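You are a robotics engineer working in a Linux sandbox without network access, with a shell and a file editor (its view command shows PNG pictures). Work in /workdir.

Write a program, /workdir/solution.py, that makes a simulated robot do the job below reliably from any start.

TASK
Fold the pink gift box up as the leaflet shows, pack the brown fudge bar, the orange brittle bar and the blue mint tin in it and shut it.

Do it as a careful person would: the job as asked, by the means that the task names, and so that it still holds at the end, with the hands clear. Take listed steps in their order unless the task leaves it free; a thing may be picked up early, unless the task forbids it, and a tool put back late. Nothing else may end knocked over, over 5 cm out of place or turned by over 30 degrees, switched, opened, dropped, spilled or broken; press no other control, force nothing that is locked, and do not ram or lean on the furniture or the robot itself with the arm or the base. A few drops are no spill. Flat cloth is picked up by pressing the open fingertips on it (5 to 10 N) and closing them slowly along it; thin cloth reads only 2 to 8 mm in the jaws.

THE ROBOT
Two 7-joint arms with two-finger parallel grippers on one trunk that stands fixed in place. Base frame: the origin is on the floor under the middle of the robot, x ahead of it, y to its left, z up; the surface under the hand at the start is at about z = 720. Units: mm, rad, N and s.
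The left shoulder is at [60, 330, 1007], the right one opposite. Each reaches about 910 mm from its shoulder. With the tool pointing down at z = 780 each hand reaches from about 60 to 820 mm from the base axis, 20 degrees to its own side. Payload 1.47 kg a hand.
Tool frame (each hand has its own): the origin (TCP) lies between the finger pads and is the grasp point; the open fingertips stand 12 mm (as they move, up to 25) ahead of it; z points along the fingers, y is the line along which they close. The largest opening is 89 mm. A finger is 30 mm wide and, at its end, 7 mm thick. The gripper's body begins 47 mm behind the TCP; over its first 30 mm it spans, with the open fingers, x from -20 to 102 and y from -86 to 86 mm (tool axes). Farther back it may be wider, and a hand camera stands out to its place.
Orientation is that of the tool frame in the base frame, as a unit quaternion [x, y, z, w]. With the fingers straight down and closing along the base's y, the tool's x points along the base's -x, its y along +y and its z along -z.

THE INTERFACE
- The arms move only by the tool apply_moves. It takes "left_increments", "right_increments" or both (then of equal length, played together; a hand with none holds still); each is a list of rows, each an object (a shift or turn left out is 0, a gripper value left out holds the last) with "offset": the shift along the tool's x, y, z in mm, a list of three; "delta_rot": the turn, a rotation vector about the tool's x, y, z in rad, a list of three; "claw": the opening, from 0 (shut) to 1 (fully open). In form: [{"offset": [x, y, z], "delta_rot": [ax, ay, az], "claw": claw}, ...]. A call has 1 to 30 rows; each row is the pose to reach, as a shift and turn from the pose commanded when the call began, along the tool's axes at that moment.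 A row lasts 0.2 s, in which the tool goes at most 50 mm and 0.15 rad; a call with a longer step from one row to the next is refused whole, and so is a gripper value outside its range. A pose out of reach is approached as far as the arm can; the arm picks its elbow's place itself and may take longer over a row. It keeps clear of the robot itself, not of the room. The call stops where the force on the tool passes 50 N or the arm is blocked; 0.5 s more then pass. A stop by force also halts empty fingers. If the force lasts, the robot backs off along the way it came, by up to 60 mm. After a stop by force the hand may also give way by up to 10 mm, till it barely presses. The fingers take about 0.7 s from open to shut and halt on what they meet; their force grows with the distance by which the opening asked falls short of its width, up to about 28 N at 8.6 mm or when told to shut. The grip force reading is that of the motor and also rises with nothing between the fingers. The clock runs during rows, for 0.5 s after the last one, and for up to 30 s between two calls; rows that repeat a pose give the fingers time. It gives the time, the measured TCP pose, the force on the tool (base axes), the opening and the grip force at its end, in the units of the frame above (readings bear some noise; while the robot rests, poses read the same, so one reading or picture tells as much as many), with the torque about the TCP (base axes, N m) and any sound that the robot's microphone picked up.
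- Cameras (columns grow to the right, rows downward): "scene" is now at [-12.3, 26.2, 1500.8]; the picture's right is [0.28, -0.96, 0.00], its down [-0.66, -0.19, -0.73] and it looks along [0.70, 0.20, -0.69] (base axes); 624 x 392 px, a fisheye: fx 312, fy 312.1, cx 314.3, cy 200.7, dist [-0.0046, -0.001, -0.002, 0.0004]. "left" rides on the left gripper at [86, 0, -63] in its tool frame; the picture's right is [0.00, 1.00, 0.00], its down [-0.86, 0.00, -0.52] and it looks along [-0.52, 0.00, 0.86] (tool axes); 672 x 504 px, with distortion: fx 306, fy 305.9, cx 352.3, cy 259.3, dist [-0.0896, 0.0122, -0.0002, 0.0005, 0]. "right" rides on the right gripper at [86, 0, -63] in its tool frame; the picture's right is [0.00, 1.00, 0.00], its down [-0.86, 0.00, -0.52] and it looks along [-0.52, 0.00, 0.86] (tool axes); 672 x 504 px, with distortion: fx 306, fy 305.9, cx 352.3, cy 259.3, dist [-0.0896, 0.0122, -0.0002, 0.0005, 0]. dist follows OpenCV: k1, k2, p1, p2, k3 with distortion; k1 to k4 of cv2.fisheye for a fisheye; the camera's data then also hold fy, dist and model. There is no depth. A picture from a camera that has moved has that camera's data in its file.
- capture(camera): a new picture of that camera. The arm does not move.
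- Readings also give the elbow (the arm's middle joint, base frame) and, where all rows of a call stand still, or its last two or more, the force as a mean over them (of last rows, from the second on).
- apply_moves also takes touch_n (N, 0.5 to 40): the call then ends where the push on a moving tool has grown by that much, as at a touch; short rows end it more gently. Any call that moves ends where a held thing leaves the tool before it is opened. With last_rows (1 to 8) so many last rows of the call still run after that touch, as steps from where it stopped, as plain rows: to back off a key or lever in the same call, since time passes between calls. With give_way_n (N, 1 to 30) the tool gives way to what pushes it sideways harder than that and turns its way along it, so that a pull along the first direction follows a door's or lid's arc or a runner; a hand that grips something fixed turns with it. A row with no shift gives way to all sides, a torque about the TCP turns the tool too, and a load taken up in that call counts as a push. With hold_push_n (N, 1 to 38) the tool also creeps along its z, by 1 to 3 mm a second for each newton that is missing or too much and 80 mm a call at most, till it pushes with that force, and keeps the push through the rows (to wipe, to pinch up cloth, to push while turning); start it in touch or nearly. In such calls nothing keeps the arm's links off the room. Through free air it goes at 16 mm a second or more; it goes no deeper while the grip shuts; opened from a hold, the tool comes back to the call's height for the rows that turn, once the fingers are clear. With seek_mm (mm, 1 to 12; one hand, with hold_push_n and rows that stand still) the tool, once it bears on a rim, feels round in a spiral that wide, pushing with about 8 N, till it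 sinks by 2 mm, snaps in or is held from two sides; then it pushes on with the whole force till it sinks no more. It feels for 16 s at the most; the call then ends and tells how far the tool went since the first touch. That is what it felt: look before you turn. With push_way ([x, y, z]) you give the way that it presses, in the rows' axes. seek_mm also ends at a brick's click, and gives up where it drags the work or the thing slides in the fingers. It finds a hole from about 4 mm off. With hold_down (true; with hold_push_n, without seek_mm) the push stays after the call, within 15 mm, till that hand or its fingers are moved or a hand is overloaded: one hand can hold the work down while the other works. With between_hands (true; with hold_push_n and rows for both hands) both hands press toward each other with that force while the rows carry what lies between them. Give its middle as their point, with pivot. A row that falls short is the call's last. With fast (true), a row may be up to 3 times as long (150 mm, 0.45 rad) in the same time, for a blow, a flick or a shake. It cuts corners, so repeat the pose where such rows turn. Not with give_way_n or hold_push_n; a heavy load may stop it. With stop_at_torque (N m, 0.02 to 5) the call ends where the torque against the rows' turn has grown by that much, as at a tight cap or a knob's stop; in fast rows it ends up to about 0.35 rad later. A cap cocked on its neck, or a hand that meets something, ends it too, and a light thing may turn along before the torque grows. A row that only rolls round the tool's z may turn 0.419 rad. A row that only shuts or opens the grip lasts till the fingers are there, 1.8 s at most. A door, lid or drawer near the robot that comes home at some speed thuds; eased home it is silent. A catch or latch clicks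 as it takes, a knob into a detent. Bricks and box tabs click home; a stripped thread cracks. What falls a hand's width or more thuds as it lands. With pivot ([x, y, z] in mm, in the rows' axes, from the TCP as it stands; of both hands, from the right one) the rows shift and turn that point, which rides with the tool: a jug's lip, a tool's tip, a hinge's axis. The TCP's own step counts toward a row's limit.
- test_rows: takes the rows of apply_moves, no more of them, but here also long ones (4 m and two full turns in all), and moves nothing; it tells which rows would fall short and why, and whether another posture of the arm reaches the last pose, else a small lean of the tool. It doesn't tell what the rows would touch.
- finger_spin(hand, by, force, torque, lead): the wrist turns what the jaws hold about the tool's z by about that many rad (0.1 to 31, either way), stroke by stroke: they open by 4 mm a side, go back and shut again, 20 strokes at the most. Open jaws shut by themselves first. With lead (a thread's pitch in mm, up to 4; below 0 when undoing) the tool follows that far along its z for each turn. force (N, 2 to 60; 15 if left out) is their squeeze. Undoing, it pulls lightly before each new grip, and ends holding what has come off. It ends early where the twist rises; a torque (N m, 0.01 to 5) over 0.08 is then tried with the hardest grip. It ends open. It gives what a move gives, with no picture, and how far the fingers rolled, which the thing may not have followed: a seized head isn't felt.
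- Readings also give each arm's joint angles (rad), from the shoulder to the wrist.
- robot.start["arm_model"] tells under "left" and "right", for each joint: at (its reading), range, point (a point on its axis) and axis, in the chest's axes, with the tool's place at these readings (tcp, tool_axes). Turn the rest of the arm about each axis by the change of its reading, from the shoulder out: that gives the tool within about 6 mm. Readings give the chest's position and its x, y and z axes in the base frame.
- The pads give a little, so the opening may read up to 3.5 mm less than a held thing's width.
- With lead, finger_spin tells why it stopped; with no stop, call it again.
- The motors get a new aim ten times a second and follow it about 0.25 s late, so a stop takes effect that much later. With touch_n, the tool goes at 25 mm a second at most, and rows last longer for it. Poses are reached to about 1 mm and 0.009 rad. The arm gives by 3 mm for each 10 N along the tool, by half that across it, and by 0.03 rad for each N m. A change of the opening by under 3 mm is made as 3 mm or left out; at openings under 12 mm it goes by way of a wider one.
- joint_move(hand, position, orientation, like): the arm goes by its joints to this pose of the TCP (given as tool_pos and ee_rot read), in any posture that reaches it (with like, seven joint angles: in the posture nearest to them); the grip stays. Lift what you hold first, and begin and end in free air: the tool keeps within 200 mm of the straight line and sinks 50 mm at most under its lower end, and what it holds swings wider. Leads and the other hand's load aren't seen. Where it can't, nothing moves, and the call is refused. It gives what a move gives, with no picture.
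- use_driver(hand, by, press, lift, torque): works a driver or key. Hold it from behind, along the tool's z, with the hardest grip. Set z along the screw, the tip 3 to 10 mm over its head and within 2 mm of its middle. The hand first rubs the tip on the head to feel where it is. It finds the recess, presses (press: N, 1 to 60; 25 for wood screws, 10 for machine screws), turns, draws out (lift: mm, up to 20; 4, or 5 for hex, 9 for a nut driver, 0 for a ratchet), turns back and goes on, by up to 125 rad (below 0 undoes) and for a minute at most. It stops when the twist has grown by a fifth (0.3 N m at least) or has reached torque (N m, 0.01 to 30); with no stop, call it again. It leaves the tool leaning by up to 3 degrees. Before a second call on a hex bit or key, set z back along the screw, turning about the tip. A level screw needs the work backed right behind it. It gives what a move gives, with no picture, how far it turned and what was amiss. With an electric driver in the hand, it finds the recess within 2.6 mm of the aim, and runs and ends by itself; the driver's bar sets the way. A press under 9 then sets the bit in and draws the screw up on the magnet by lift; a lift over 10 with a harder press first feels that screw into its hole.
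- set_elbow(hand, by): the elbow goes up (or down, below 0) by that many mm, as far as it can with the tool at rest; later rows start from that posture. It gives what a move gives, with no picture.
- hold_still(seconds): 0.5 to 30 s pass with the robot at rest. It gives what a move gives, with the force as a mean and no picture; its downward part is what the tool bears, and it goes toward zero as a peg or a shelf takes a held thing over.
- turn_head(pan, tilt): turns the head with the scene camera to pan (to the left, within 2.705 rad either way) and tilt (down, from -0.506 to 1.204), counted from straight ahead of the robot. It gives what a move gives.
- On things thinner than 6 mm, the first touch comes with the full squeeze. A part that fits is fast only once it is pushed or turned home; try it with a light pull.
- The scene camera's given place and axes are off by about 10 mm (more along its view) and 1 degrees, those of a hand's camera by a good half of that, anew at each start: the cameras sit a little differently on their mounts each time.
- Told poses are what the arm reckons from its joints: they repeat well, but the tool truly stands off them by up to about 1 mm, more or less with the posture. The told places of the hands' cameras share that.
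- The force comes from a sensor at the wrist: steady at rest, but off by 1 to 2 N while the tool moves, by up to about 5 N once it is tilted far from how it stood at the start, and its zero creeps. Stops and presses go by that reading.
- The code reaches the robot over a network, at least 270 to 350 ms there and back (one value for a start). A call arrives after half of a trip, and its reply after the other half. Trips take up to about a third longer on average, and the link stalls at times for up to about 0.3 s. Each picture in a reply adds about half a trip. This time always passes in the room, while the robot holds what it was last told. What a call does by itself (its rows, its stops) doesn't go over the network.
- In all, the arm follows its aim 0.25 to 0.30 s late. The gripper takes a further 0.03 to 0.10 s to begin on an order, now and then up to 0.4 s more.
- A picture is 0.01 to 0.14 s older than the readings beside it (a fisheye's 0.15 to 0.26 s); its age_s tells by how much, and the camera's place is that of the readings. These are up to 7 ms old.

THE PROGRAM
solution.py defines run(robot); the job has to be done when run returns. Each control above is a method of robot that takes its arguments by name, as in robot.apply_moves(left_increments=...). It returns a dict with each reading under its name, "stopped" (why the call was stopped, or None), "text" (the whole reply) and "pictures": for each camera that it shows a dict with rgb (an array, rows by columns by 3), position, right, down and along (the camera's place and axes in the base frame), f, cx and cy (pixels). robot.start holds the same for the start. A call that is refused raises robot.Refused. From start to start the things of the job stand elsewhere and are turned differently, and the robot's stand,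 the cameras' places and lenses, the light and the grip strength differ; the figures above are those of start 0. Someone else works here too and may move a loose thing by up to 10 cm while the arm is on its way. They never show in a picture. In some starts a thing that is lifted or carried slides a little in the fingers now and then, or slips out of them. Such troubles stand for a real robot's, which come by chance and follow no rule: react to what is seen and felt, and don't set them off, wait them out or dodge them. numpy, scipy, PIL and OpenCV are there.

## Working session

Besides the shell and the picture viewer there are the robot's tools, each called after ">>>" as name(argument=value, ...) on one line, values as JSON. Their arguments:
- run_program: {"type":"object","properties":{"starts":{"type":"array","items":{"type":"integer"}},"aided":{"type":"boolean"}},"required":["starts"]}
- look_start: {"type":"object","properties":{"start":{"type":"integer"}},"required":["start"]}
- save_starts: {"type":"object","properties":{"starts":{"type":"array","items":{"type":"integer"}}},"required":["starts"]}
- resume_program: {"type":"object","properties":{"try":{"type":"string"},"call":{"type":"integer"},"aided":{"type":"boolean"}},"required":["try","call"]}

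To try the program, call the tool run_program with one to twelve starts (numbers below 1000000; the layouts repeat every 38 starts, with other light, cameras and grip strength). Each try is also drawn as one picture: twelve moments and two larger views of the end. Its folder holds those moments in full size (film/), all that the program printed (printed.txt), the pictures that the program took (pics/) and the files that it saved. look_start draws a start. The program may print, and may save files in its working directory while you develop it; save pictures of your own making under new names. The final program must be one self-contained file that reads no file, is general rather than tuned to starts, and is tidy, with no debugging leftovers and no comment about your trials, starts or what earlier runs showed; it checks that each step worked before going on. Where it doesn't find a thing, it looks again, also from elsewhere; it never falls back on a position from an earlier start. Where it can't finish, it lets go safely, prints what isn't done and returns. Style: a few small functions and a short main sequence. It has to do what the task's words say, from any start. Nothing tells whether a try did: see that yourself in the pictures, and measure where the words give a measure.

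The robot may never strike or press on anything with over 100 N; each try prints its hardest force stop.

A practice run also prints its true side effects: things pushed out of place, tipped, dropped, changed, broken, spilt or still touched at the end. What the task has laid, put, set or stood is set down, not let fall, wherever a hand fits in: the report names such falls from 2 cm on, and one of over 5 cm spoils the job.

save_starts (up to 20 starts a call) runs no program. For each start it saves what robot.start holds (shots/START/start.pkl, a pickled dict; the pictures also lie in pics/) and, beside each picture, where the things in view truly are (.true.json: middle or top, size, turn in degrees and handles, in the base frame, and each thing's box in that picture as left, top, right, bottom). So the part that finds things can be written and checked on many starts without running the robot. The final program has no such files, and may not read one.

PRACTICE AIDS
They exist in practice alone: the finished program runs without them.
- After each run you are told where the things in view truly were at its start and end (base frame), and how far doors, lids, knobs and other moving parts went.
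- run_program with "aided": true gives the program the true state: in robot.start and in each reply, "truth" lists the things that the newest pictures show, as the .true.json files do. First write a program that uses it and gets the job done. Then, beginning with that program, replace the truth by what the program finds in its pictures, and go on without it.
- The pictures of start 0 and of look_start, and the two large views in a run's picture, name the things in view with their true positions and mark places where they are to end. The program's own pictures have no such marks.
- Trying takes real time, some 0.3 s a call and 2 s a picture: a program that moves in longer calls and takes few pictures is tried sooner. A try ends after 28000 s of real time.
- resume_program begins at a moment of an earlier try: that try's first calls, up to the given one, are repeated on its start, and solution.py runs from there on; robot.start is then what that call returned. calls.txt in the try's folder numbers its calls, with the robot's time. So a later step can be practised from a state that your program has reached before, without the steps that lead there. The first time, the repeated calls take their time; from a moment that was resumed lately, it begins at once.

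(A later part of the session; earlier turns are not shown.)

>>> run_program(starts=[51,52,53,54,55,56,58,60,64,65,66,67], aided=true)

```text
start 51: the program ran to its end; ended at 1297 s after 649 calls; force stops 0; side effects: none; picture: runs/052_start51/film.png
truly, at the start (base frame, mm): pink gift box middle [606.0, -169.0, 721.0], turned 168.0 degrees; brown fudge bar middle [419.0, 103.0, 728.0], turned 79.0 degrees; pink gift box inside top [606.0, -170.0, 723.0], turned 168.0 degrees; orange brittle bar middle [397.0, -97.0, 728.0], turned 143.0 degrees; blue mint tin middle [750.0, -332.0, 728.0], turned 137.0 degrees; pink gift box inner wall middle [632.0, -50.0, 721.0], turned to 0.0 degrees (shut 90.0, open 0.0); pink gift box right lid wing middle [486.0, -296.0, 721.0], turned to 0.0 degrees (shut 90.0, open 0.0); pink gift box wall top middle [627.0, -72.0, 721.0], turned to -0.0 degrees (shut 90.0, open 0.0); pink gift box lid flap middle [562.0, -378.0, 721.0], turned to 0.0 degrees (shut 90.0, open 0.0); pink gift box lid middle [576.0, -313.0, 721.0], turned to 0.0 degrees (shut 90.0, open 0.0); pink gift box right back ear middle [492.0, -222.0, 721.0], turned to 0.0 degrees (shut 90.0, open 0.0); pink gift box front wall middle [622.0, -94.0, 721.0], turned to -0.0 degrees (shut 90.0, open 0.0); pink gift box right front ear middle [524.0, -72.0, 721.0], turned to -0.0 degrees (shut 90.0, open 0.0); pink gift box back wall middle [590.0, -243.0, 721.0], turned to 0.0 degrees (shut 90.0, open 0.0); pink gift box left front ear middle [721.0, -114.0, 721.0], turned to -0.0 degrees (shut 90.0, open 0.0); pink gift box right side middle [507.0, -148.0, 721.0], turned to -0.0 degrees (shut 90.0, open 0.0)
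truly, at the end (base frame, mm): pink gift box inside top [540.0, -23.0, 723.0], turned 176.0 degrees; pink gift box back wall middle [536.0, -79.0, 741.0], turned to 86.9 degrees (shut 90.0, open 0.0); pink gift box right lid wing middle [464.0, -20.0, 745.0], turned to 93.3 degrees (shut 90.0, open 0.0); pink gift box wall top middle [544.0, 32.0, 761.0], turned to 80.8 degrees (shut 90.0, open 0.0); pink gift box lid middle [540.0, -28.0, 759.0], turned to 94.4 degrees (shut 90.0, open 0.0); pink gift box right side middle [459.0, -15.0, 741.0], turned to 90.8 degrees (shut 90.0, open 0.0); pink gift box front wall middle [545.0, 36.0, 741.0], turned to 89.3 degrees (shut 90.0, open 0.0); pink gift box inner wall middle [544.0, 28.0, 742.0], turned to 98.1 degrees (shut 90.0, open 0.0); pink gift box lid flap middle [544.0, 24.0, 743.0], turned to 85.0 degrees (shut 90.0, open 0.0)
truly, parts that move: pink gift box inner wall turns from 90 (shut) to 0 (open) degrees: 0 at the start, 0 to 108.1 on the way, 98.1 at the end; pink gift box right lid wing turns from 90 (shut) to 0 (open) degrees: 0 at the start, 0 to 157.9 on the way, 93.3 at the end; pink gift box wall top turns from 90 (shut) to 0 (open) degrees: -0 at the start, -0 to 98.8 on the way, 80.8 at the end; pink gift box lid flap turns from 90 (shut) to 0 (open) degrees: 0 at the start, 0 to 116.7 on the way, 85 at the end; pink gift box lid turns from 90 (shut) to 0 (open) degrees: 0 at the start, 0 to 94.4 on the way, 94.4 at the end; pink gift box right back ear turns from 90 (shut) to 0 (open) degrees: 0 at the start, -75.3 to 155.4 on the way, 89.3 at the end; pink gift box front wall turns from 90 (shut) to 0 (open) degrees: -0 at the start, -0 to 90.8 on the way, 89.3 at the end; pink gift box right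 front ear turns from 90 (shut) to 0 (open) degrees: -0 at the start, -75.3 to 156.2 on the way, 89.5 at the end
Trying again to fold the far side up: something is in the hand's way
Trying again to pack the mint tin: the mint tin is not under the hand
Trying again to pack the mint tin: the box has moved
Trying again to pack the mint tin: the box has moved
The box is folded, packed and shut.
1296 END front=89 top=81 inner=98 back=87 lid=94 flap=85 ns=91 nw=93 nfe=90 nbe=89 fs=90 fw=98 ffe=90 fbe=89 [-50   6   3]0 [49  8  3]1 [1 6 3]-86

start 52: the program ran to its end; ended at 1142 s after 529 calls; force stops 0; side effects: none; picture: runs/052_start52/film.png
truly, at the start (base frame, mm): pink gift box middle [628.0, -44.0, 721.0], turned -10.0 degrees; brown fudge bar middle [498.0, 121.0, 728.0], turned -98.0 degrees; pink gift box inside top [629.0, -42.0, 723.0], turned -10.0 degrees; orange brittle bar middle [398.0, -178.0, 728.0], turned -155.0 degrees; blue mint tin middle [829.0, -191.0, 728.0], turned 130.0 degrees; pink gift box left lid wing middle [566.0, 120.0, 721.0], turned to 0.0 degrees (shut 90.0, open 0.0); pink gift box left back ear middle [543.0, 49.0, 721.0], turned to 0.0 degrees (shut 90.0, open 0.0); pink gift box inner wall middle [606.0, -164.0, 721.0], turned to 0.0 degrees (shut 90.0, open 0.0); pink gift box left side middle [529.0, -26.0, 721.0], turned to -0.0 degrees (shut 90.0, open 0.0); pink gift box wall top middle [610.0, -141.0, 721.0], turned to -0.0 degrees (shut 90.0, open 0.0); pink gift box lid middle [655.0, 101.0, 721.0], turned to 0.0 degrees (shut 90.0, open 0.0); pink gift box back wall middle [642.0, 31.0, 721.0], turned to 0.0 degrees (shut 90.0, open 0.0); pink gift box front wall middle [615.0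, -119.0, 721.0], turned to -0.0 degrees (shut 90.0, open 0.0); pink gift box lid flap middle [667.0, 166.0, 721.0], turned to 0.0 degrees (shut 90.0, open 0.0); pink gift box left front ear middle [515.0, -102.0, 721.0], turned to -0.0 degrees (shut 90.0, open 0.0); pink gift box right front ear middle [714.0, -138.0, 721.0], turned to -0.0 degrees (shut 90.0, open 0.0)
truly, at the end (base frame, mm): pink gift box inside top [541.0, 28.0, 723.0], turned 5.0 degrees; pink gift box back wall middle [536.0, 84.0, 741.0], turned to 86.8 degrees (shut 90.0, open 0.0); pink gift box left lid wing middle [464.0, 25.0, 746.0], turned to 93.1 degrees (shut 90.0, open 0.0); pink gift box lid middle [540.0, 34.0, 760.0], turned to 94.1 degrees (shut 90.0, open 0.0); pink gift box left side middle [460.0, 20.0, 741.0], turned to 90.9 degrees (shut 90.0, open 0.0); pink gift box wall top middle [545.0, -27.0, 761.0], turned to 80.8 degrees (shut 90.0, open 0.0); pink gift box front wall middle [545.0, -30.0, 741.0], turned to 89.3 degrees (shut 90.0, open 0.0); pink gift box inner wall middle [545.0, -23.0, 742.0], turned to 98.0 degrees (shut 90.0, open 0.0); pink gift box lid flap middle [545.0, -18.0, 744.0], turned to 85.3 degrees (shut 90.0, open 0.0)
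truly, parts that move: pink gift box left lid wing turns from 90 (shut) to 0 (open) degrees: 0 at the start, 0 to 157.4 on the way, 93.1 at the end; pink gift box left back ear turns from 90 (shut) to 0 (open) degrees: 0 at the start, -74.4 to 153.9 on the way, 89.3 at the end; pink gift box inner wall turns from 90 (shut) to 0 (open) degrees: 0 at the start, 0 to 108.4 on the way, 98 at the end; pink gift box left side turns from 90 (shut) to 0 (open) degrees: -0 at the start, -0 to 159.1 on the way, 90.9 at the end; pink gift box wall top turns from 90 (shut) to 0 (open) degrees: -0 at the start, -0 to 98.6 on the way, 80.8 at the end; pink gift box lid turns from 90 (shut) to 0 (open) degrees: 0 at the start, 0 to 94.1 on the way, 94.1 at the end; pink gift box back wall turns from 90 (shut) to 0 (open) degrees: 0 at the start, -0.3 to 91 on the way, 86.8 at the end; pink gift box front wall turns from 90 (shut) to 0 (open) degrees: -0 at the start, -0 to 90.8 on the way, 89.3 at the end
Trying again to lay the blank ready: the fudge bar was not gripped
Trying again to pack the mint tin: the mint tin slipped out
The box is folded, packed and shut.
1141 END front=89 top=81 inner=98 back=87 lid=94 flap=85 ns=91 nw=93 nfe=90 nbe=89 fs=91 fw=100 ffe=90 fbe=89 [-50   5   3]0 [49  5  3]0 [-2  5  3]85

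start 53: the program ran to its end; ended at 1007 s after 477 calls; force stops 0; side effects: none; picture: runs/052_start53/film.png
truly, at the start (base frame, mm): pink gift box middle [565.0, -152.0, 721.0], turned 175.0 degrees; brown fudge bar middle [388.0, -27.0, 728.0], turned 60.0 degrees; pink gift box inside top [565.0, -154.0, 723.0], turned 175.0 degrees; orange brittle bar middle [344.0, -222.0, 728.0], turned -148.0 degrees; blue mint tin middle [742.0, -363.0, 728.0], turned -96.0 degrees; pink gift box lid flap middle [548.0, -366.0, 721.0], turned to 0.0 degrees (shut 90.0, open 0.0); pink gift box right lid wing middle [462.0, -295.0, 721.0], turned to 0.0 degrees (shut 90.0, open 0.0); pink gift box lid middle [553.0, -299.0, 721.0], turned to 0.0 degrees (shut 90.0, open 0.0); pink gift box right front ear middle [470.0, -67.0, 722.0], turned to -0.0 degrees (shut 90.0, open 0.0); pink gift box right back ear middle [458.0, -220.0, 721.0], turned to 0.0 degrees (shut 90.0, open 0.0); pink gift box inner wall middle [574.0, -31.0, 721.0], turned to 0.0 degrees (shut 90.0, open 0.0); pink gift box wall top middle [573.0, -54.0, 721.0], turned to -0.0 degrees (shut 90.0, open 0.0); pink gift box back wall middle [559.0, -228.0, 721.0], turned to 0.0 degrees (shut 90.0, open 0.0); pink gift box front wall middle [571.0, -76.0, 721.0], turned to -0.0 degrees (shut 90.0, open 0.0); pink gift box left lid wing middle [644.0, -309.0, 721.0], turned to 0.0 degrees (shut 90.0, open 0.0); pink gift box right side middle [464.0, -144.0, 721.0], turned to -0.0 degrees (shut 90.0, open 0.0)
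truly, at the end (base frame, mm): pink gift box inside top [543.0, -29.0, 723.0], turned 174.0 degrees; pink gift box back wall middle [537.0, -84.0, 741.0], turned to 86.7 degrees (shut 90.0, open 0.0); pink gift box right lid wing middle [467.0, -24.0, 746.0], turned to 95.7 degrees (shut 90.0, open 0.0); pink gift box lid middle [542.0, -34.0, 760.0], turned to 93.2 degrees (shut 90.0, open 0.0); pink gift box right side middle [462.0, -19.0, 741.0], turned to 90.9 degrees (shut 90.0, open 0.0); pink gift box wall top middle [548.0, 26.0, 761.0], turned to 80.8 degrees (shut 90.0, open 0.0); pink gift box front wall middle [548.0, 30.0, 741.0], turned to 89.3 degrees (shut 90.0, open 0.0); pink gift box inner wall middle [548.0, 23.0, 742.0], turned to 98.1 degrees (shut 90.0, open 0.0); pink gift box lid flap middle [547.0, 18.0, 745.0], turned to 86.0 degrees (shut 90.0, open 0.0)
truly, parts that move: pink gift box lid flap turns from 90 (shut) to 0 (open) degrees: 0 at the start, 0 to 114.4 on the way, 86 at the end; pink gift box right lid wing turns from 90 (shut) to 0 (open) degrees: 0 at the start, 0 to 161.4 on the way, 95.7 at the end; pink gift box lid turns from 90 (shut) to 0 (open) degrees: 0 at the start, 0 to 93.2 on the way, 93.2 at the end; pink gift box right front ear turns from 90 (shut) to 0 (open) degrees: -0 at the start, -74.7 to 155.2 on the way, 89.5 at the end; pink gift box right back ear turns from 90 (shut) to 0 (open) degrees: 0 at the start, -74.7 to 154.4 on the way, 89.3 at the end; pink gift box inner wall turns from 90 (shut) to 0 (open) degrees: 0 at the start, 0 to 108.8 on the way, 98.1 at the end; pink gift box wall top turns from 90 (shut) to 0 (open) degrees: -0 at the start, -0 to 98.7 on the way, 80.8 at the end; pink gift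 box back wall turns from 90 (shut) to 0 (open) degrees: 0 at the start, -0.3 to 90.9 on the way, 86.7 at the end
Trying again to pack the mint tin: the mint tin slipped out
The box is folded, packed and shut.
1006 END front=89 top=81 inner=98 back=87 lid=93 flap=86 ns=91 nw=96 nfe=90 nbe=89 fs=90 fw=99 ffe=90 fbe=89 [-50   4   3]3 [50  6  3]0 [0 4 3]-84

start 54: the program ran to its end; ended at 1048 s after 510 calls; force stops 0; side effects: none; picture: runs/052_start54/film.png
truly, at the start (base frame, mm): pink gift box middle [594.0, -157.0, 721.0], turned -43.0 degrees; brown fudge bar middle [364.0, -71.0, 728.0], turned 168.0 degrees; pink gift box inside top [595.0, -156.0, 723.0], turned -43.0 degrees; orange brittle bar middle [464.0, -336.0, 728.0], turned -144.0 degrees; blue mint tin middle [838.0, -364.0, 728.0], turned 149.0 degrees; pink gift box left back ear middle [573.0, -33.0, 721.0], turned to 0.0 degrees (shut 90.0, open 0.0); pink gift box left lid wing middle [631.0, 14.0, 721.0], turned to 0.0 degrees (shut 90.0, open 0.0); pink gift box left side middle [520.0, -87.0, 721.0], turned to -0.0 degrees (shut 90.0, open 0.0); pink gift box inner wall middle [510.0, -245.0, 721.0], turned to 0.0 degrees (shut 90.0, open 0.0); pink gift box wall top middle [526.0, -229.0, 721.0], turned to -0.0 degrees (shut 90.0, open 0.0); pink gift box back wall middle [646.0, -101.0, 721.0], turned to 0.0 degrees (shut 90.0, open 0.0); pink gift box right front ear middle [614.0, -282.0, 721.0], turned to -0.0 degrees (shut 90.0, open 0.0); pink gift box lid middle [695.0, -50.0, 721.0], turned to 0.0 degrees (shut 90.0, open 0.0); pink gift box front wall middle [542.0, -212.0, 721.0], turned to -0.0 degrees (shut 90.0, open 0.0); pink gift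 box left front ear middle [467.0, -144.0, 721.0], turned to -0.0 degrees (shut 90.0, open 0.0); pink gift box lid flap middle [741.0, -1.0, 721.0], turned to 0.0 degrees (shut 90.0, open 0.0)
truly, at the end (base frame, mm): pink gift box inside top [528.0, -4.0, 723.0], turned -1.0 degrees; pink gift box wall top middle [527.0, -60.0, 761.0], turned to 80.8 degrees (shut 90.0, open 0.0); pink gift box front wall middle [527.0, -63.0, 741.0], turned to 89.3 degrees (shut 90.0, open 0.0); pink gift box inner wall middle [527.0, -56.0, 742.0], turned to 98.1 degrees (shut 90.0, open 0.0); pink gift box lid flap middle [527.0, -51.0, 744.0], turned to 85.4 degrees (shut 90.0, open 0.0); pink gift box back wall middle [529.0, 52.0, 741.0], turned to 86.8 degrees (shut 90.0, open 0.0); pink gift box left lid wing middle [452.0, 1.0, 746.0], turned to 92.7 degrees (shut 90.0, open 0.0); pink gift box left side middle [447.0, -4.0, 741.0], turned to 90.9 degrees (shut 90.0, open 0.0); pink gift box lid middle [528.0, 1.0, 760.0], turned to 93.9 degrees (shut 90.0, open 0.0)
truly, parts that move: pink gift box left back ear turns from 90 (shut) to 0 (open) degrees: 0 at the start, -75.1 to 153.3 on the way, 89.3 at the end; pink gift box left lid wing turns from 90 (shut) to 0 (open) degrees: 0 at the start, 0 to 156.9 on the way, 92.7 at the end; pink gift box left side turns from 90 (shut) to 0 (open) degrees: -0 at the start, -0 to 159.4 on the way, 90.9 at the end; pink gift box inner wall turns from 90 (shut) to 0 (open) degrees: 0 at the start, 0 to 108.5 on the way, 98.1 at the end; pink gift box wall top turns from 90 (shut) to 0 (open) degrees: -0 at the start, -0 to 98.7 on the way, 80.8 at the end; pink gift box back wall turns from 90 (shut) to 0 (open) degrees: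 0 at the start, -0.4 to 90.9 on the way, 86.8 at the end; pink gift box right front ear turns from 90 (shut) to 0 (open) degrees: -0 at the start, -76.9 to 153.9 on the way, 89.5 at the end; pink gift box lid turns from 90 (shut) to 0 (open) degrees: 0 at the start, 0 to 93.9 on the way, 93.9 at the end
Trying again to pack the fudge bar: the fudge bar was not gripped
The box is folded, packed and shut.
1047 END front=89 top=81 inner=98 back=87 lid=94 flap=85 ns=91 nw=93 nfe=90 nbe=89 fs=91 fw=98 ffe=90 fbe=89 [-51   4   3]0 [47  7  3]-1 [-3  4  3]-89

start 55: the program ran to its end; ended at 1179 s after 532 calls; force stops 0; side effects: none; picture: runs/052_start55/film.png
truly, at the start (base frame, mm): pink gift box middle [515.0, -160.0, 721.0], turned -152.0 degrees; brown fudge bar middle [375.0, 29.0, 728.0], turned 23.0 degrees; pink gift box inside top [516.0, -162.0, 723.0], turned -152.0 degrees; orange brittle bar middle [329.0, -216.0, 728.0], turned -104.0 degrees; blue mint tin middle [803.0, -321.0, 728.0], turned -122.0 degrees; pink gift box inner wall middle [457.0, -53.0, 721.0], turned to 0.0 degrees (shut 90.0, open 0.0); pink gift box wall top middle [468.0, -73.0, 721.0], turned to -0.0 degrees (shut 90.0, open 0.0); pink gift box front wall middle [479.0, -93.0, 721.0], turned to -0.0 degrees (shut 90.0, open 0.0); pink gift box left front ear middle [567.0, -44.0, 722.0], turned to -0.0 degrees (shut 90.0, open 0.0); pink gift box right front ear middle [389.0, -140.0, 722.0], turned to -0.0 degrees (shut 90.0, open 0.0); pink gift box left side middle [604.0, -112.0, 721.0], turned to -0.0 degrees (shut 90.0, open 0.0); pink gift box right back ear middle [462.0, -275.0, 721.0], turned to 0.0 degrees (shut 90.0, open 0.0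); pink gift box right side middle [426.0, -209.0, 721.0], turned to -0.0 degrees (shut 90.0, open 0.0); pink gift box right lid wing middle [506.0, -335.0, 721.0], turned to 0.0 degrees (shut 90.0, open 0.0); pink gift box back wall middle [551.0, -228.0, 721.0], turned to 0.0 degrees (shut 90.0, open 0.0); pink gift box left back ear middle [640.0, -179.0, 721.0], turned to 0.0 degrees (shut 90.0, open 0.0)
truly, at the end (base frame, mm): pink gift box inside top [531.0, -23.0, 723.0], turned -177.0 degrees; pink gift box back wall middle [533.0, -79.0, 741.0], turned to 86.8 degrees (shut 90.0, open 0.0); pink gift box right lid wing middle [455.0, -30.0, 746.0], turned to 92.7 degrees (shut 90.0, open 0.0); pink gift box wall top middle [529.0, 32.0, 761.0], turned to 80.8 degrees (shut 90.0, open 0.0); pink gift box right side middle [450.0, -25.0, 741.0], turned to 90.9 degrees (shut 90.0, open 0.0); pink gift box lid middle [531.0, -28.0, 760.0], turned to 93.8 degrees (shut 90.0, open 0.0); pink gift box front wall middle [528.0, 35.0, 741.0], turned to 89.3 degrees (shut 90.0, open 0.0); pink gift box inner wall middle [529.0, 28.0, 742.0], turned to 98.0 degrees (shut 90.0, open 0.0); pink gift box lid flap middle [529.0, 24.0, 744.0], turned to 85.5 degrees (shut 90.0, open 0.0)
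truly, parts that move: pink gift box inner wall turns from 90 (shut) to 0 (open) degrees: 0 at the start, 0 to 108.4 on the way, 98 at the end; pink gift box wall top turns from 90 (shut) to 0 (open) degrees: -0 at the start, -0 to 98.6 on the way, 80.8 at the end; pink gift box front wall turns from 90 (shut) to 0 (open) degrees: -0 at the start, -0 to 90.8 on the way, 89.3 at the end; pink gift box left front ear turns from 90 (shut) to 0 (open) degrees: -0 at the start, -77.1 to 154.7 on the way, 89.5 at the end; pink gift box right front ear turns from 90 (shut) to 0 (open) degrees: -0 at the start, -75.1 to 153.4 on the way, 89.5 at the end; pink gift box left side turns from 90 (shut) to 0 (open) degrees: -0 at the start, -0 to 160 on the way, 90.7 at the end; pink gift box right back ear turns from 90 (shut) to 0 (open) degrees: 0 at the start, -75.1 to 155.3 on the way, 89.3 at the end; pink gift box right side turns from 90 (shut) to 0 (open) degrees: -0 at the start, -0 to 159.4 on the way, 90.9 at the end
Trying again to lay the blank ready: the fudge bar was not gripped
The box is folded, packed and shut.
1177 END front=89 top=81 inner=98 back=87 lid=94 flap=86 ns=91 nw=93 nfe=90 nbe=89 fs=91 fw=100 ffe=90 fbe=89 [-51   6   3]0 [48  4  3]0 [-1  5  3]87

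start 56: the program ran to its end; ended at 254 s after 133 calls; force stops 0; side effects: none; picture: runs/052_start56/film.png
truly, at the start (base frame, mm): pink gift box middle [589.0, -183.0, 721.0], turned -63.0 degrees; brown fudge bar middle [343.0, -92.0, 728.0], turned -174.0 degrees; pink gift box inside top [590.0, -182.0, 723.0], turned -63.0 degrees; orange brittle bar middle [349.0, -293.0, 728.0], turned 157.0 degrees; blue mint tin middle [812.0, -408.0, 728.0], turned 35.0 degrees; pink gift box right front ear middle [566.0, -308.0, 721.0], turned to -0.0 degrees (shut 90.0, open 0.0); pink gift box left side middle [543.0, -93.0, 721.0], turned to -0.0 degrees (shut 90.0, open 0.0); pink gift box left back ear middle [610.0, -59.0, 721.0], turned to 0.0 degrees (shut 90.0, open 0.0); pink gift box inner wall middle [480.0, -239.0, 721.0], turned to 0.0 degrees (shut 90.0, open 0.0); pink gift box wall top middle [500.0, -228.0, 721.0], turned to -0.0 degrees (shut 90.0, open 0.0); pink gift box left front ear middle [474.0, -129.0, 721.0], turned to -0.0 degrees (shut 90.0, open 0.0); pink gift box left lid wing middle [680.0, -34.0, 721.0], turned to 0.0 degrees (shut 90.0, open 0.0); pink gift box front wall middle [521.0, -218.0, 721.0], turned to -0.0 degrees (shut 90.0, open 0.0); pink gift box right side middle [635.0, -273.0, 721.0], turned to -0.0 degrees (shut 90.0, open 0.0); pink gift box back wall middle [657.0, -149.0, 721.0], turned to 0.0 degrees (shut 90.0, open 0.0); pink gift box lid middle [720.0, -116.0, 721.0], turned to 0.0 degrees (shut 90.0, open 0.0)
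truly, at the end (base frame, mm): pink gift box middle [702.0, -2.0, 722.0], turned -177.0 degrees; brown fudge bar middle [343.0, -92.0, 728.0], turned -174.0 degrees; pink gift box inside top [702.0, -4.0, 723.0], turned -177.0 degrees; orange brittle bar middle [349.0, -293.0, 728.0], turned 157.0 degrees; blue mint tin middle [812.0, -408.0, 728.0], turned 35.0 degrees; pink gift box right lid wing middle [618.0, -156.0, 722.0], turned to 0.0 degrees (shut 90.0, open 0.0); pink gift box right back ear middle [605.0, -82.0, 722.0], turned to 0.0 degrees (shut 90.0, open 0.0); pink gift box right front ear middle [598.0, 71.0, 722.0], turned to 0.0 degrees (shut 90.0, open 0.0)
truly, parts that move: pink gift box right front ear turns from 90 (shut) to 0 (open) degrees: -0 at the start, -0 to -0 on the way, 0 at the end; pink gift box left side turns from 90 (shut) to 0 (open) degrees: -0 at the start, -0 to -0 on the way, -0 at the end; pink gift box left back ear turns from 90 (shut) to 0 (open) degrees: 0 at the start, 0 to 0 on the way, 0 at the end; pink gift box inner wall turns from 90 (shut) to 0 (open) degrees: 0 at the start, 0 to 0 on the way, -0 at the end; pink gift box wall top turns from 90 (shut) to 0 (open) degrees: -0 at the start, -0 to -0 on the way, -0 at the end; pink gift box left front ear turns from 90 (shut) to 0 (open) degrees: -0 at the start, -0 to -0 on the way, 0 at the end; pink gift box left lid wing turns from 90 (shut) to 0 (open) degrees: 0 at the start, 0 to 0 on the way, 0 at the end; pink gift box front wall turns from 90 (shut) to 0 (open) degrees: -0 at the start, -0 to -0 on the way, 0 at the end
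Trying again to lay the blank ready: out of reach
Trying again to lay the blank ready: out of reach
Trying again to lay the blank ready: out of reach
Trying again to lay the blank ready: out of reach
Trying again to lay the blank ready: out of reach
Trying again to lay the blank ready: out of reach
Trying again to lay the blank ready: out of reach
Trying again to lay the blank ready: out of reach
Trying again to lay the blank ready: out of reach
Trying again to lay the blank ready: out of reach
Trying again to lay the blank ready: out of reach
Trying again to lay the blank ready: out of reach
Trying again to lay the blank ready: out of reach
Trying again to lay the blank ready: out of reach
Trying again to lay the blank ready: out of reach
Trying again to lay the blank ready: out of reach
Trying again to lay the blank ready: out of reach
Stopped: could not lay the blank ready. Not done: lay the blank ready; fold the sides up; fold the ears in; lock the front wall; fold the wings and the flap in; raise the back wall and the lid; pack the sweets; shut the box.
 247 END  [363  71   0]-87 [368 272   0]64 [-89 411   0]87

start 58: the program ran to its end; ended at 1088 s after 501 calls; force stops 0; side effects: none; picture: runs/052_start58/film.png
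truly, at the start (base frame, mm): pink gift box middle [545.0, -60.0, 721.0], turned -74.0 degrees; brown fudge bar middle [330.0, -61.0, 728.0], turned 132.0 degrees; pink gift box inside top [547.0, -59.0, 723.0], turned -74.0 degrees; orange brittle bar middle [364.0, -164.0, 728.0], turned 152.0 degrees; blue mint tin middle [537.0, -293.0, 728.0], turned 22.0 degrees; pink gift box left front ear middle [443.0, 16.0, 721.0], turned to -0.0 degrees (shut 90.0, open 0.0); pink gift box left side middle [517.0, 38.0, 721.0], turned to -0.0 degrees (shut 90.0, open 0.0); pink gift box left back ear middle [589.0, 58.0, 721.0], turned to 0.0 degrees (shut 90.0, open 0.0); pink gift box front wall middle [472.0, -81.0, 721.0], turned to -0.0 degrees (shut 90.0, open 0.0); pink gift box wall top middle [450.0, -87.0, 721.0], turned to -0.0 degrees (shut 90.0, open 0.0); pink gift box inner wall middle [428.0, -94.0, 721.0], turned to 0.0 degrees (shut 90.0, open 0.0); pink gift box back wall middle [618.0, -38.0, 721.0], turned to 0.0 degrees (shut 90.0, open 0.0); pink gift box left lid wing middle [663.0, 70.0, 721.0], turned to 0.0 degrees (shut 90.0, open 0.0); pink gift box right front ear middle [499.0, -178.0, 721.0], turned to -0.0 degrees (shut 90.0, open 0.0); pink gift box lid middle [687.0, -18.0, 721.0], turned to 0.0 degrees (shut 90.0, open 0.0); pink gift box right side middle [574.0, -157.0, 721.0], turned to -0.0 degrees (shut 90.0, open 0.0)
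truly, at the end (base frame, mm): pink gift box inside top [530.0, -12.0, 723.0], turned 4.0 degrees; pink gift box wall top middle [534.0, -67.0, 761.0], turned to 80.8 degrees (shut 90.0, open 0.0); pink gift box front wall middle [534.0, -71.0, 741.0], turned to 89.3 degrees (shut 90.0, open 0.0); pink gift box inner wall middle [534.0, -64.0, 742.0], turned to 98.0 degrees (shut 90.0, open 0.0); pink gift box lid flap middle [534.0, -59.0, 743.0], turned to 84.9 degrees (shut 90.0, open 0.0); pink gift box left side middle [449.0, -20.0, 741.0], turned to 90.8 degrees (shut 90.0, open 0.0); pink gift box left lid wing middle [454.0, -14.0, 745.0], turned to 93.1 degrees (shut 90.0, open 0.0); pink gift box back wall middle [526.0, 44.0, 741.0], turned to 86.9 degrees (shut 90.0, open 0.0); pink gift box lid middle [530.0, -7.0, 759.0], turned to 94.5 degrees (shut 90.0, open 0.0)
truly, parts that move: pink gift box left front ear turns from 90 (shut) to 0 (open) degrees: -0 at the start, -73.2 to 152.9 on the way, 89.5 at the end; pink gift box left side turns from 90 (shut) to 0 (open) degrees: -0 at the start, -0 to 158.8 on the way, 90.8 at the end; pink gift box left back ear turns from 90 (shut) to 0 (open) degrees: 0 at the start, -73.1 to 154.4 on the way, 89.3 at the end; pink gift box front wall turns from 90 (shut) to 0 (open) degrees: -0 at the start, -0 to 90.8 on the way, 89.3 at the end; pink gift box wall top turns from 90 (shut) to 0 (open) degrees: -0 at the start, -0 to 98.6 on the way, 80.8 at the end; pink gift box inner wall turns from 90 (shut) to 0 (open) degrees: 0 at the start, 0 to 108.4 on the way, 98 at the end; pink gift box back wall turns from 90 (shut) to 0 (open) degrees: 0 at the start, -0.3 to 91 on the way, 86.9 at the end; pink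 gift box left lid wing turns from 90 (shut) to 0 (open) degrees: 0 at the start, 0 to 157.5 on the way, 93.1 at the end
The box is folded, packed and shut.
1086 END front=89 top=81 inner=98 back=87 lid=94 flap=85 ns=91 nw=93 nfe=90 nbe=89 fs=91 fw=99 ffe=90 fbe=89 [-51   5   3]2 [48  5  3]-1 [-1  4  3]86

start 60: the program ran to its end; ended at 1165 s after 552 calls; force stops 0; side effects: none; picture: runs/052_start60/film.png
truly, at the start (base frame, mm): pink gift box middle [618.0, -228.0, 721.0], turned -36.0 degrees; brown fudge bar middle [482.0, 109.0, 728.0], turned -54.0 degrees; pink gift box inside top [619.0, -227.0, 723.0], turned -36.0 degrees; orange brittle bar middle [417.0, -52.0, 728.0], turned 126.0 degrees; blue mint tin middle [768.0, -396.0, 728.0], turned -120.0 degrees; pink gift box left front ear middle [491.0, -231.0, 721.0], turned to -0.0 degrees (shut 90.0, open 0.0); pink gift box inner wall middle [547.0, -326.0, 721.0], turned to 0.0 degrees (shut 90.0, open 0.0); pink gift box wall top middle [560.0, -308.0, 721.0], turned to -0.0 degrees (shut 90.0, open 0.0); pink gift box front wall middle [574.0, -290.0, 721.0], turned to -0.0 degrees (shut 90.0, open 0.0); pink gift box left side middle [536.0, -168.0, 721.0], turned to -0.0 degrees (shut 90.0, open 0.0); pink gift box right front ear middle [655.0, -350.0, 721.0], turned to -0.0 degrees (shut 90.0, open 0.0); pink gift box left back ear middle [581.0, -108.0, 721.0], turned to 0.0 degrees (shut 90.0, open 0.0); pink gift box right side middle [700.0, -287.0, 721.0], turned to -0.0 degrees (shut 90.0, open 0.0); pink gift box back wall middle [663.0, -166.0, 721.0], turned to 0.0 degrees (shut 90.0, open 0.0); pink gift box left lid wing middle [633.0, -53.0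, 721.0], turned to 0.0 degrees (shut 90.0, open 0.0)
truly, at the end (base frame, mm): pink gift box inside top [538.0, 18.0, 723.0], turned 1.0 degrees; pink gift box back wall middle [537.0, 74.0, 741.0], turned to 86.8 degrees (shut 90.0, open 0.0); pink gift box wall top middle [539.0, -37.0, 761.0], turned to 80.6 degrees (shut 90.0, open 0.0); pink gift box left lid wing middle [462.0, 20.0, 746.0], turned to 92.6 degrees (shut 90.0, open 0.0); pink gift box lid middle [538.0, 24.0, 760.0], turned to 93.5 degrees (shut 90.0, open 0.0); pink gift box left side middle [457.0, 15.0, 741.0], turned to 90.8 degrees (shut 90.0, open 0.0); pink gift box front wall middle [539.0, -40.0, 741.0], turned to 89.3 degrees (shut 90.0, open 0.0); pink gift box inner wall middle [539.0, -33.0, 742.0], turned to 98.2 degrees (shut 90.0, open 0.0); pink gift box lid flap middle [539.0, -29.0, 745.0], turned to 85.8 degrees (shut 90.0, open 0.0)
truly, parts that move: pink gift box left front ear turns from 90 (shut) to 0 (open) degrees: -0 at the start, -76 to 155.6 on the way, 89.5 at the end; pink gift box inner wall turns from 90 (shut) to 0 (open) degrees: 0 at the start, 0 to 109.1 on the way, 98.2 at the end; pink gift box wall top turns from 90 (shut) to 0 (open) degrees: -0 at the start, -0 to 98.6 on the way, 80.6 at the end; pink gift box front wall turns from 90 (shut) to 0 (open) degrees: -0 at the start, -0 to 90.8 on the way, 89.3 at the end; pink gift box left side turns from 90 (shut) to 0 (open) degrees: -0 at the start, -0 to 159.6 on the way, 90.8 at the end; pink gift box right front ear turns from 90 (shut) to 0 (open) degrees: -0 at the start, -76.6 to 155.6 on the way, 89.5 at the end; pink gift box left back ear turns from 90 (shut) to 0 (open) degrees: 0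 at the start, -75.9 to 154.5 on the way, 89.3 at the end; pink gift box right side turns from 90 (shut) to 0 (open) degrees: -0 at the start, -0 to 159.8 on the way, 90.5 at the end
Trying again to lay the blank ready: stopped (right hand): the held thing left the tool; the commanded pose is now the measured one
Trying again to pack the mint tin: stopped (left hand): the held thing left the tool; the commanded pose is now the measured one
The box is folded, packed and shut.
1163 END front=89 top=81 inner=98 back=87 lid=94 flap=86 ns=91 nw=93 nfe=90 nbe=89 fs=90 fw=99 ffe=90 fbe=89 [-49   4   3]-1 [48  6  3]0 [1 4 3]89

start 64: the program ran to its end; ended at 1049 s after 496 calls; force stops 0; side effects: none; picture: runs/052_start64/film.png
truly, at the start (base frame, mm): pink gift box middle [537.0, -226.0, 721.0], turned -89.0 degrees; brown fudge bar middle [451.0, 111.0, 728.0], turned 57.0 degrees; pink gift box inside top [538.0, -226.0, 723.0], turned -89.0 degrees; orange brittle bar middle [390.0, -347.0, 728.0], turned -56.0 degrees; blue mint tin middle [735.0, -403.0, 728.0], turned -77.0 degrees; pink gift box right front ear middle [460.0, -328.0, 721.0], turned to -0.0 degrees (shut 90.0, open 0.0); pink gift box right side middle [538.0, -328.0, 721.0], turned to -0.0 degrees (shut 90.0, open 0.0); pink gift box right back ear middle [613.0, -326.0, 721.0], turned to 0.0 degrees (shut 90.0, open 0.0); pink gift box left front ear middle [458.0, -126.0, 721.0], turned to -0.0 degrees (shut 90.0, open 0.0); pink gift box front wall middle [460.0, -227.0, 721.0], turned to -0.0 degrees (shut 90.0, open 0.0); pink gift box wall top middle [437.0, -228.0, 721.0], turned to -0.0 degrees (shut 90.0, open 0.0); pink gift box inner wall middle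 [415.0, -228.0, 721.0], turned to 0.0 degrees (shut 90.0, open 0.0); pink gift box left side middle [535.0, -125.0, 721.0], turned to -0.0 degrees (shut 90.0, open 0.0); pink gift box left back ear middle [611.0, -125.0, 721.0], turned to 0.0 degrees (shut 90.0, open 0.0); pink gift box back wall middle [613.0, -225.0, 721.0], turned to 0.0 degrees (shut 90.0, open 0.0); pink gift box right lid wing middle [687.0, -315.0, 721.0], turned to 0.0 degrees (shut 90.0, open 0.0)
truly, at the end (base frame, mm): pink gift box inside top [544.0, -23.0, 723.0], turned -179.0 degrees; pink gift box back wall middle [545.0, -79.0, 741.0], turned to 86.8 degrees (shut 90.0, open 0.0); pink gift box right lid wing middle [468.0, -27.0, 746.0], turned to 93.6 degrees (shut 90.0, open 0.0); pink gift box wall top middle [543.0, 33.0, 761.0], turned to 80.8 degrees (shut 90.0, open 0.0); pink gift box right side middle [463.0, -22.0, 741.0], turned to 90.8 degrees (shut 90.0, open 0.0); pink gift box lid middle [544.0, -28.0, 760.0], turned to 93.7 degrees (shut 90.0, open 0.0); pink gift box front wall middle [543.0, 36.0, 741.0], turned to 89.3 degrees (shut 90.0, open 0.0); pink gift box inner wall middle [543.0, 29.0, 742.0], turned to 98.1 degrees (shut 90.0, open 0.0); pink gift box lid flap middle [543.0, 24.0, 744.0], turned to 85.6 degrees (shut 90.0, open 0.0)
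truly, parts that move: pink gift box right front ear turns from 90 (shut) to 0 (open) degrees: -0 at the start, -73 to 156.7 on the way, 89.5 at the end; pink gift box right side turns from 90 (shut) to 0 (open) degrees: -0 at the start, -0 to 158.7 on the way, 90.8 at the end; pink gift box right back ear turns from 90 (shut) to 0 (open) degrees: 0 at the start, -72.9 to 156.3 on the way, 89.3 at the end; pink gift box left front ear turns from 90 (shut) to 0 (open) degrees: -0 at the start, -77.4 to 152.6 on the way, 89.5 at the end; pink gift box front wall turns from 90 (shut) to 0 (open) degrees: -0 at the start, -0 to 90.8 on the way, 89.3 at the end; pink gift box wall top turns from 90 (shut) to 0 (open) degrees: -0 at the start, -0 to 98.5 on the way, 80.8 at the end; pink gift box inner wall turns from 90 (shut) to 0 (open) degrees: 0 at the start, -0.3 to 108.1 on the way, 98.1 at the end; pink gift box left side turns from 90 (shut) to 0 (open) degrees: -0 at the start, -0 to 160.1 on the way, 90.3 at the end
The box is folded, packed and shut.
1048 END front=89 top=81 inner=98 back=87 lid=94 flap=86 ns=91 nw=94 nfe=90 nbe=89 fs=90 fw=99 ffe=90 fbe=89 [-49   4   3]-1 [50  4  3]1 [0 3 3]89

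start 65: the program ran to its end; ended at 1235 s after 568 calls; force stops 0; side effects: none; picture: runs/052_start65/film.png
truly, at the start (base frame, mm): pink gift box middle [528.0, -295.0, 721.0], turned -6.0 degrees; brown fudge bar middle [364.0, -129.0, 728.0], turned -119.0 degrees; pink gift box inside top [528.0, -293.0, 723.0], turned -6.0 degrees; orange brittle bar middle [442.0, -9.0, 728.0], turned 63.0 degrees; blue mint tin middle [709.0, -194.0, 728.0], turned -14.0 degrees; pink gift box inner wall middle [516.0, -416.0, 721.0], turned to 0.0 degrees (shut 90.0, open 0.0); pink gift box wall top middle [518.0, -394.0, 721.0], turned to -0.0 degrees (shut 90.0, open 0.0); pink gift box left front ear middle [420.0, -362.0, 721.0], turned to -0.0 degrees (shut 90.0, open 0.0); pink gift box front wall middle [521.0, -371.0, 721.0], turned to -0.0 degrees (shut 90.0, open 0.0); pink gift box left side middle [427.0, -285.0, 721.0], turned to -0.0 degrees (shut 90.0, open 0.0); pink gift box right front ear middle [621.0, -382.0, 721.0], turned to -0.0 degrees (shut 90.0, open 0.0); pink gift box lid flap middle [549.0, -82.0, 721.0], turned to 0.0 degrees (shut 90.0, open 0.0); pink gift box right side middle [629.0, -305.0, 721.0], turned to -0.0 degrees (shut 90.0, open 0.0); pink gift box left back ear middle [435.0, -210.0, 721.0], turned to 0.0 degrees (shut 90.0, open 0.0); pink gift box back wall middle [536.0, -219.0, 721.0], turned to 0.0 degrees (shut 90.0, open 0.0); pink gift box lid middle [543.0, -148.0, 721.0], turned to 0.0 degrees (shut 90.0, open 0.0)
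truly, at the end (base frame, mm): pink gift box inside top [513.0, -49.0, 723.0], turned 7.0 degrees; pink gift box wall top middle [520.0, -104.0, 761.0], turned to 80.8 degrees (shut 90.0, open 0.0); pink gift box front wall middle [520.0, -107.0, 741.0], turned to 89.3 degrees (shut 90.0, open 0.0); pink gift box inner wall middle [520.0, -100.0, 742.0], turned to 98.1 degrees (shut 90.0, open 0.0); pink gift box lid flap middle [519.0, -95.0, 743.0], turned to 85.0 degrees (shut 90.0, open 0.0); pink gift box left side middle [433.0, -60.0, 741.0], turned to 90.9 degrees (shut 90.0, open 0.0); pink gift box left lid wing middle [437.0, -55.0, 745.0], turned to 93.6 degrees (shut 90.0, open 0.0); pink gift box lid middle [513.0, -43.0, 759.0], turned to 94.4 degrees (shut 90.0, open 0.0); pink gift box back wall middle [506.0, 7.0, 741.0], turned to 86.9 degrees (shut 90.0, open 0.0); pink gift box right side middle [594.0, -40.0, 741.0], turned to 90.8 degrees (shut 90.0, open 0.0)
truly, parts that move: pink gift box inner wall turns from 90 (shut) to 0 (open) degrees: 0 at the start, 0 to 108.4 on the way, 98.1 at the end; pink gift box wall top turns from 90 (shut) to 0 (open) degrees: -0 at the start, -0 to 98.6 on the way, 80.8 at the end; pink gift box left front ear turns from 90 (shut) to 0 (open) degrees: -0 at the start, -74.3 to 154.2 on the way, 89.5 at the end; pink gift box front wall turns from 90 (shut) to 0 (open) degrees: -0 at the start, -0 to 90.8 on the way, 89.3 at the end; pink gift box left side turns from 90 (shut) to 0 (open) degrees: -0 at the start, -0 to 159.1 on the way, 90.9 at the end; pink gift box right front ear turns from 90 (shut) to 0 (open) degrees: -0 at the start, -76.7 to 154.7 on the way, 89.5 at the end; pink gift box lid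 flap turns from 90 (shut) to 0 (open) degrees: 0 at the start, 0 to 117.2 on the way, 85 at the end; pink gift box right side turns from 90 (shut) to 0 (open) degrees: -0 at the start, -0 to 159.9 on the way, 90.8 at the end
The box is folded, packed and shut.
1233 END front=89 top=81 inner=98 back=87 lid=94 flap=85 ns=91 nw=94 nfe=90 nbe=89 fs=91 fw=99 ffe=90 fbe=89 [-50   5   3]-1 [48  5  3]0 [-1  4  3]83

start 66: the program ran to its end; ended at 1012 s after 488 calls; force stops 0; side effects: none; picture: runs/052_start66/film.png
truly, at the start (base frame, mm): pink gift box middle [530.0, -164.0, 721.0], turned -29.0 degrees; brown fudge bar middle [285.0, -105.0, 728.0], turned 62.0 degrees; pink gift box inside top [531.0, -163.0, 723.0], turned -29.0 degrees; orange brittle bar middle [345.0, -356.0, 728.0], turned -106.0 degrees; blue mint tin middle [668.0, -275.0, 728.0], turned 89.0 degrees; pink gift box inner wall middle [470.0, -270.0, 721.0], turned to 0.0 degrees (shut 90.0, open 0.0); pink gift box wall top middle [482.0, -251.0, 721.0], turned to -0.0 degrees (shut 90.0, open 0.0); pink gift box right front ear middle [580.0, -281.0, 721.0], turned to -0.0 degrees (shut 90.0, open 0.0); pink gift box front wall middle [493.0, -231.0, 721.0], turned to -0.0 degrees (shut 90.0, open 0.0); pink gift box left back ear middle [479.0, -49.0, 721.0], turned to 0.0 degrees (shut 90.0, open 0.0); pink gift box left side middle [442.0, -115.0, 721.0], turned to -0.0 degrees (shut 90.0, open 0.0); pink gift box left front ear middle [404.0, -182.0, 721.0], turned to -0.0 degrees (shut 90.0, open 0.0); pink gift box left lid wing middle [524.0, 11.0, 721.0], turned to 0.0 degrees (shut 90.0, open 0.0); pink gift box right side middle [618.0, -214.0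, 721.0], turned to -0.0 degrees (shut 90.0, open 0.0); pink gift box back wall middle [568.0, -98.0, 721.0], turned to 0.0 degrees (shut 90.0, open 0.0); pink gift box lid middle [603.0, -36.0, 721.0], turned to 0.0 degrees (shut 90.0, open 0.0)
truly, at the end (base frame, mm): pink gift box inside top [521.0, -8.0, 723.0], turned 1.0 degrees; pink gift box wall top middle [523.0, -63.0, 761.0], turned to 80.8 degrees (shut 90.0, open 0.0); pink gift box front wall middle [523.0, -66.0, 741.0], turned to 89.3 degrees (shut 90.0, open 0.0); pink gift box inner wall middle [522.0, -59.0, 742.0], turned to 98.0 degrees (shut 90.0, open 0.0); pink gift box lid flap middle [522.0, -55.0, 744.0], turned to 85.6 degrees (shut 90.0, open 0.0); pink gift box back wall middle [520.0, 48.0, 741.0], turned to 86.8 degrees (shut 90.0, open 0.0); pink gift box left side middle [440.0, -11.0, 741.0], turned to 90.9 degrees (shut 90.0, open 0.0); pink gift box left lid wing middle [445.0, -6.0, 746.0], turned to 92.9 degrees (shut 90.0, open 0.0); pink gift box lid middle [521.0, -2.0, 760.0], turned to 93.7 degrees (shut 90.0, open 0.0)
truly, parts that move: pink gift box inner wall turns from 90 (shut) to 0 (open) degrees: 0 at the start, -0.2 to 108.5 on the way, 98 at the end; pink gift box wall top turns from 90 (shut) to 0 (open) degrees: -0 at the start, -0 to 98.6 on the way, 80.8 at the end; pink gift box right front ear turns from 90 (shut) to 0 (open) degrees: -0 at the start, -77.1 to 155.7 on the way, 89.5 at the end; pink gift box front wall turns from 90 (shut) to 0 (open) degrees: -0 at the start, -0 to 90.8 on the way, 89.3 at the end; pink gift box left back ear turns from 90 (shut) to 0 (open) degrees: 0 at the start, -72.7 to 153 on the way, 89.3 at the end; pink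 gift box left side turns from 90 (shut) to 0 (open) degrees: -0 at the start, -0 to 158.6 on the way, 90.9 at the end; pink gift box left front ear turns from 90 (shut) to 0 (open) degrees: -0 at the start, -72.8 to 155.4 on the way, 89.5 at the end; pink gift box left lid wing turns from 90 (shut) to 0 (open) degrees: 0 at the start, 0 to 157.3 on the way, 92.9 at the end
The box is folded, packed and shut.
1010 END front=89 top=81 inner=98 back=87 lid=94 flap=86 ns=91 nw=93 nfe=90 nbe=89 fs=91 fw=101 ffe=90 fbe=89 [-50   5   3]0 [49  6  3]0 [0 5 3]89

start 67: the program ran to its end; ended at 1096 s after 524 calls; force stops 0; side effects: none; picture: runs/052_start67/film.png
truly, at the start (base frame, mm): pink gift box middle [552.0, -246.0, 721.0], turned -50.0 degrees; brown fudge bar middle [440.0, 80.0, 728.0], turned 11.0 degrees; pink gift box inside top [553.0, -245.0, 723.0], turned -50.0 degrees; orange brittle bar middle [351.0, -233.0, 728.0], turned 47.0 degrees; blue mint tin middle [766.0, -290.0, 728.0], turned 174.0 degrees; pink gift box left lid wing middle [609.0, -80.0, 721.0], turned to 0.0 degrees (shut 90.0, open 0.0); pink gift box left back ear middle [546.0, -120.0, 721.0], turned to 0.0 degrees (shut 90.0, open 0.0); pink gift box inner wall middle [458.0, -324.0, 721.0], turned to 0.0 degrees (shut 90.0, open 0.0); pink gift box right front ear middle [557.0, -373.0, 721.0], turned to -0.0 degrees (shut 90.0, open 0.0); pink gift box left side middle [487.0, -168.0, 721.0], turned to -0.0 degrees (shut 90.0, open 0.0); pink gift box wall top middle [476.0, -309.0, 721.0], turned to -0.0 degrees (shut 90.0, open 0.0); pink gift box lid middle [665.0, -152.0, 721.0], turned to 0.0 degrees (shut 90.0, open 0.0); pink gift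 box lid flap middle [717.0, -109.0, 721.0], turned to 0.0 degrees (shut 90.0, open 0.0); pink gift box front wall middle [493.0, -295.0, 721.0], turned to -0.0 degrees (shut 90.0, open 0.0); pink gift box back wall middle [611.0, -197.0, 721.0], turned to 0.0 degrees (shut 90.0, open 0.0); pink gift box right side middle [617.0, -324.0, 721.0], turned to -0.0 degrees (shut 90.0, open 0.0)
truly, at the end (base frame, mm): pink gift box middle [512.0, -59.0, 722.0], turned 9.0 degrees; brown fudge bar middle [731.0, 130.0, 728.0], turned -30.0 degrees; pink gift box inside top [512.0, -57.0, 723.0], turned 9.0 degrees; orange brittle bar middle [318.0, -316.0, 728.0], turned 47.0 degrees; blue mint tin middle [861.0, -319.0, 728.0], turned 174.0 degrees; pink gift box left front ear middle [424.0, -151.0, 722.0], turned to 0.0 degrees (shut 90.0, open 0.0); pink gift box lid flap middle [480.0, 152.0, 722.0], turned to 0.0 degrees (shut 90.0, open 0.0); pink gift box inner wall middle [531.0, -179.0, 722.0], turned to 0.0 degrees (shut 90.0, open 0.0); pink gift box wall top middle [527.0, -157.0, 722.0], turned to -0.0 degrees (shut 90.0, open 0.0); pink gift box front wall middle [524.0, -134.0, 722.0], turned to -0.0 degrees (shut 90.0, open 0.0); pink gift box left lid wing middle [399.0, 75.0, 722.0], turned to 0.0 degrees (shut 90.0, open 0.0); pink gift box left side middle [412.0, -74.0, 722.0], turned to 0.0 degrees (shut 90.0, open 0.0); pink gift box lid middle [490.0, 87.0, 722.0], turned to 0.0 degrees (shut 90.0, open 0.0); pink gift box right lid wing middle [579.0, 103.0, 722.0], turned to 0.0 degrees (shut 90.0, open 0.0); pink gift box right front ear middle [624.0, -120.0, 722.0], turned to 0.0 degrees (shut 90.0, open 0.0); pink gift box left back ear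 middle [401.0, 0.0, 722.0], turned to 0.1 degrees (shut 90.0, open 0.0)
truly, parts that move: pink gift box left lid wing turns from 90 (shut) to 0 (open) degrees: 0 at the start, 0 to 0 on the way, 0 at the end; pink gift box left back ear turns from 90 (shut) to 0 (open) degrees: 0 at the start, 0 to 0.1 on the way, 0.1 at the end; pink gift box inner wall turns from 90 (shut) to 0 (open) degrees: 0 at the start, 0 to 0 on the way, 0 at the end; pink gift box right front ear turns from 90 (shut) to 0 (open) degrees: -0 at the start, -0 to -0 on the way, 0 at the end; pink gift box left side turns from 90 (shut) to 0 (open) degrees: -0 at the start, -0 to -0 on the way, 0 at the end; pink gift box wall top turns from 90 (shut) to 0 (open) degrees: -0 at the start, -0 to -0 on the way, -0 at the end; pink gift box lid turns from 90 (shut) to 0 (open) degrees: 0 at the start, 0 to 0 on the way, 0 at the end; pink gift box lid flap turns from 90 (shut) to 0 (open) degrees: 0 at the start, 0 to 0 on the way, 0 at the end
The rake Sweet(name='fudge bar', middle=array([448., 100., 720.]), yaw=12, score=np.float64(0.8192450729004902))
Trying again to lay the blank ready: the fingers have no room beside the fudge bar
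The rake Sweet(name='fudge bar', middle=array([458.,  96., 720.]), yaw=18, score=np.float64(0.7540577082712226))
Trying again to lay the blank ready: the fingers have no room beside the fudge bar
The rake Sweet(name='fudge bar', middle=array([467.,  48., 720.]), yaw=15, score=np.float64(0.7624872593687909))
Trying again to lay the blank ready: the fingers have no room beside the fudge bar
The rake Sweet(name='fudge bar', middle=array([487.,  50., 720.]), yaw=18, score=np.float64(0.7989901170310963))
Trying again to lay the blank ready: the fingers have no room beside the fudge bar
Trying again to lay the blank ready: the brittle bar was not gripped
Trying again to lay the blank ready: the blank moved
Trying again to lay the blank ready: the blank moved
Trying again to lay the blank ready: the blank moved
Trying again to lay the blank ready: the blank moved
Trying again to lay the blank ready: the fudge bar is not under the hand
Trying again to lay the blank ready: the blank moved
Trying again to lay the blank ready: the blank moved
Trying again to lay the blank ready: the blank moved
Trying again to lay the blank ready: the fudge bar is not under the hand
Stopped: could not lay the blank ready. Not done: lay the blank ready; fold the sides up; fold the ears in; lock the front wall; fold the wings and the flap in; raise the back wall and the lid; pack the sweets; shut the box.
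1095 END  [-246  152    0]51 [ 232 -223    0]-52 [-304 -311    0]81
```

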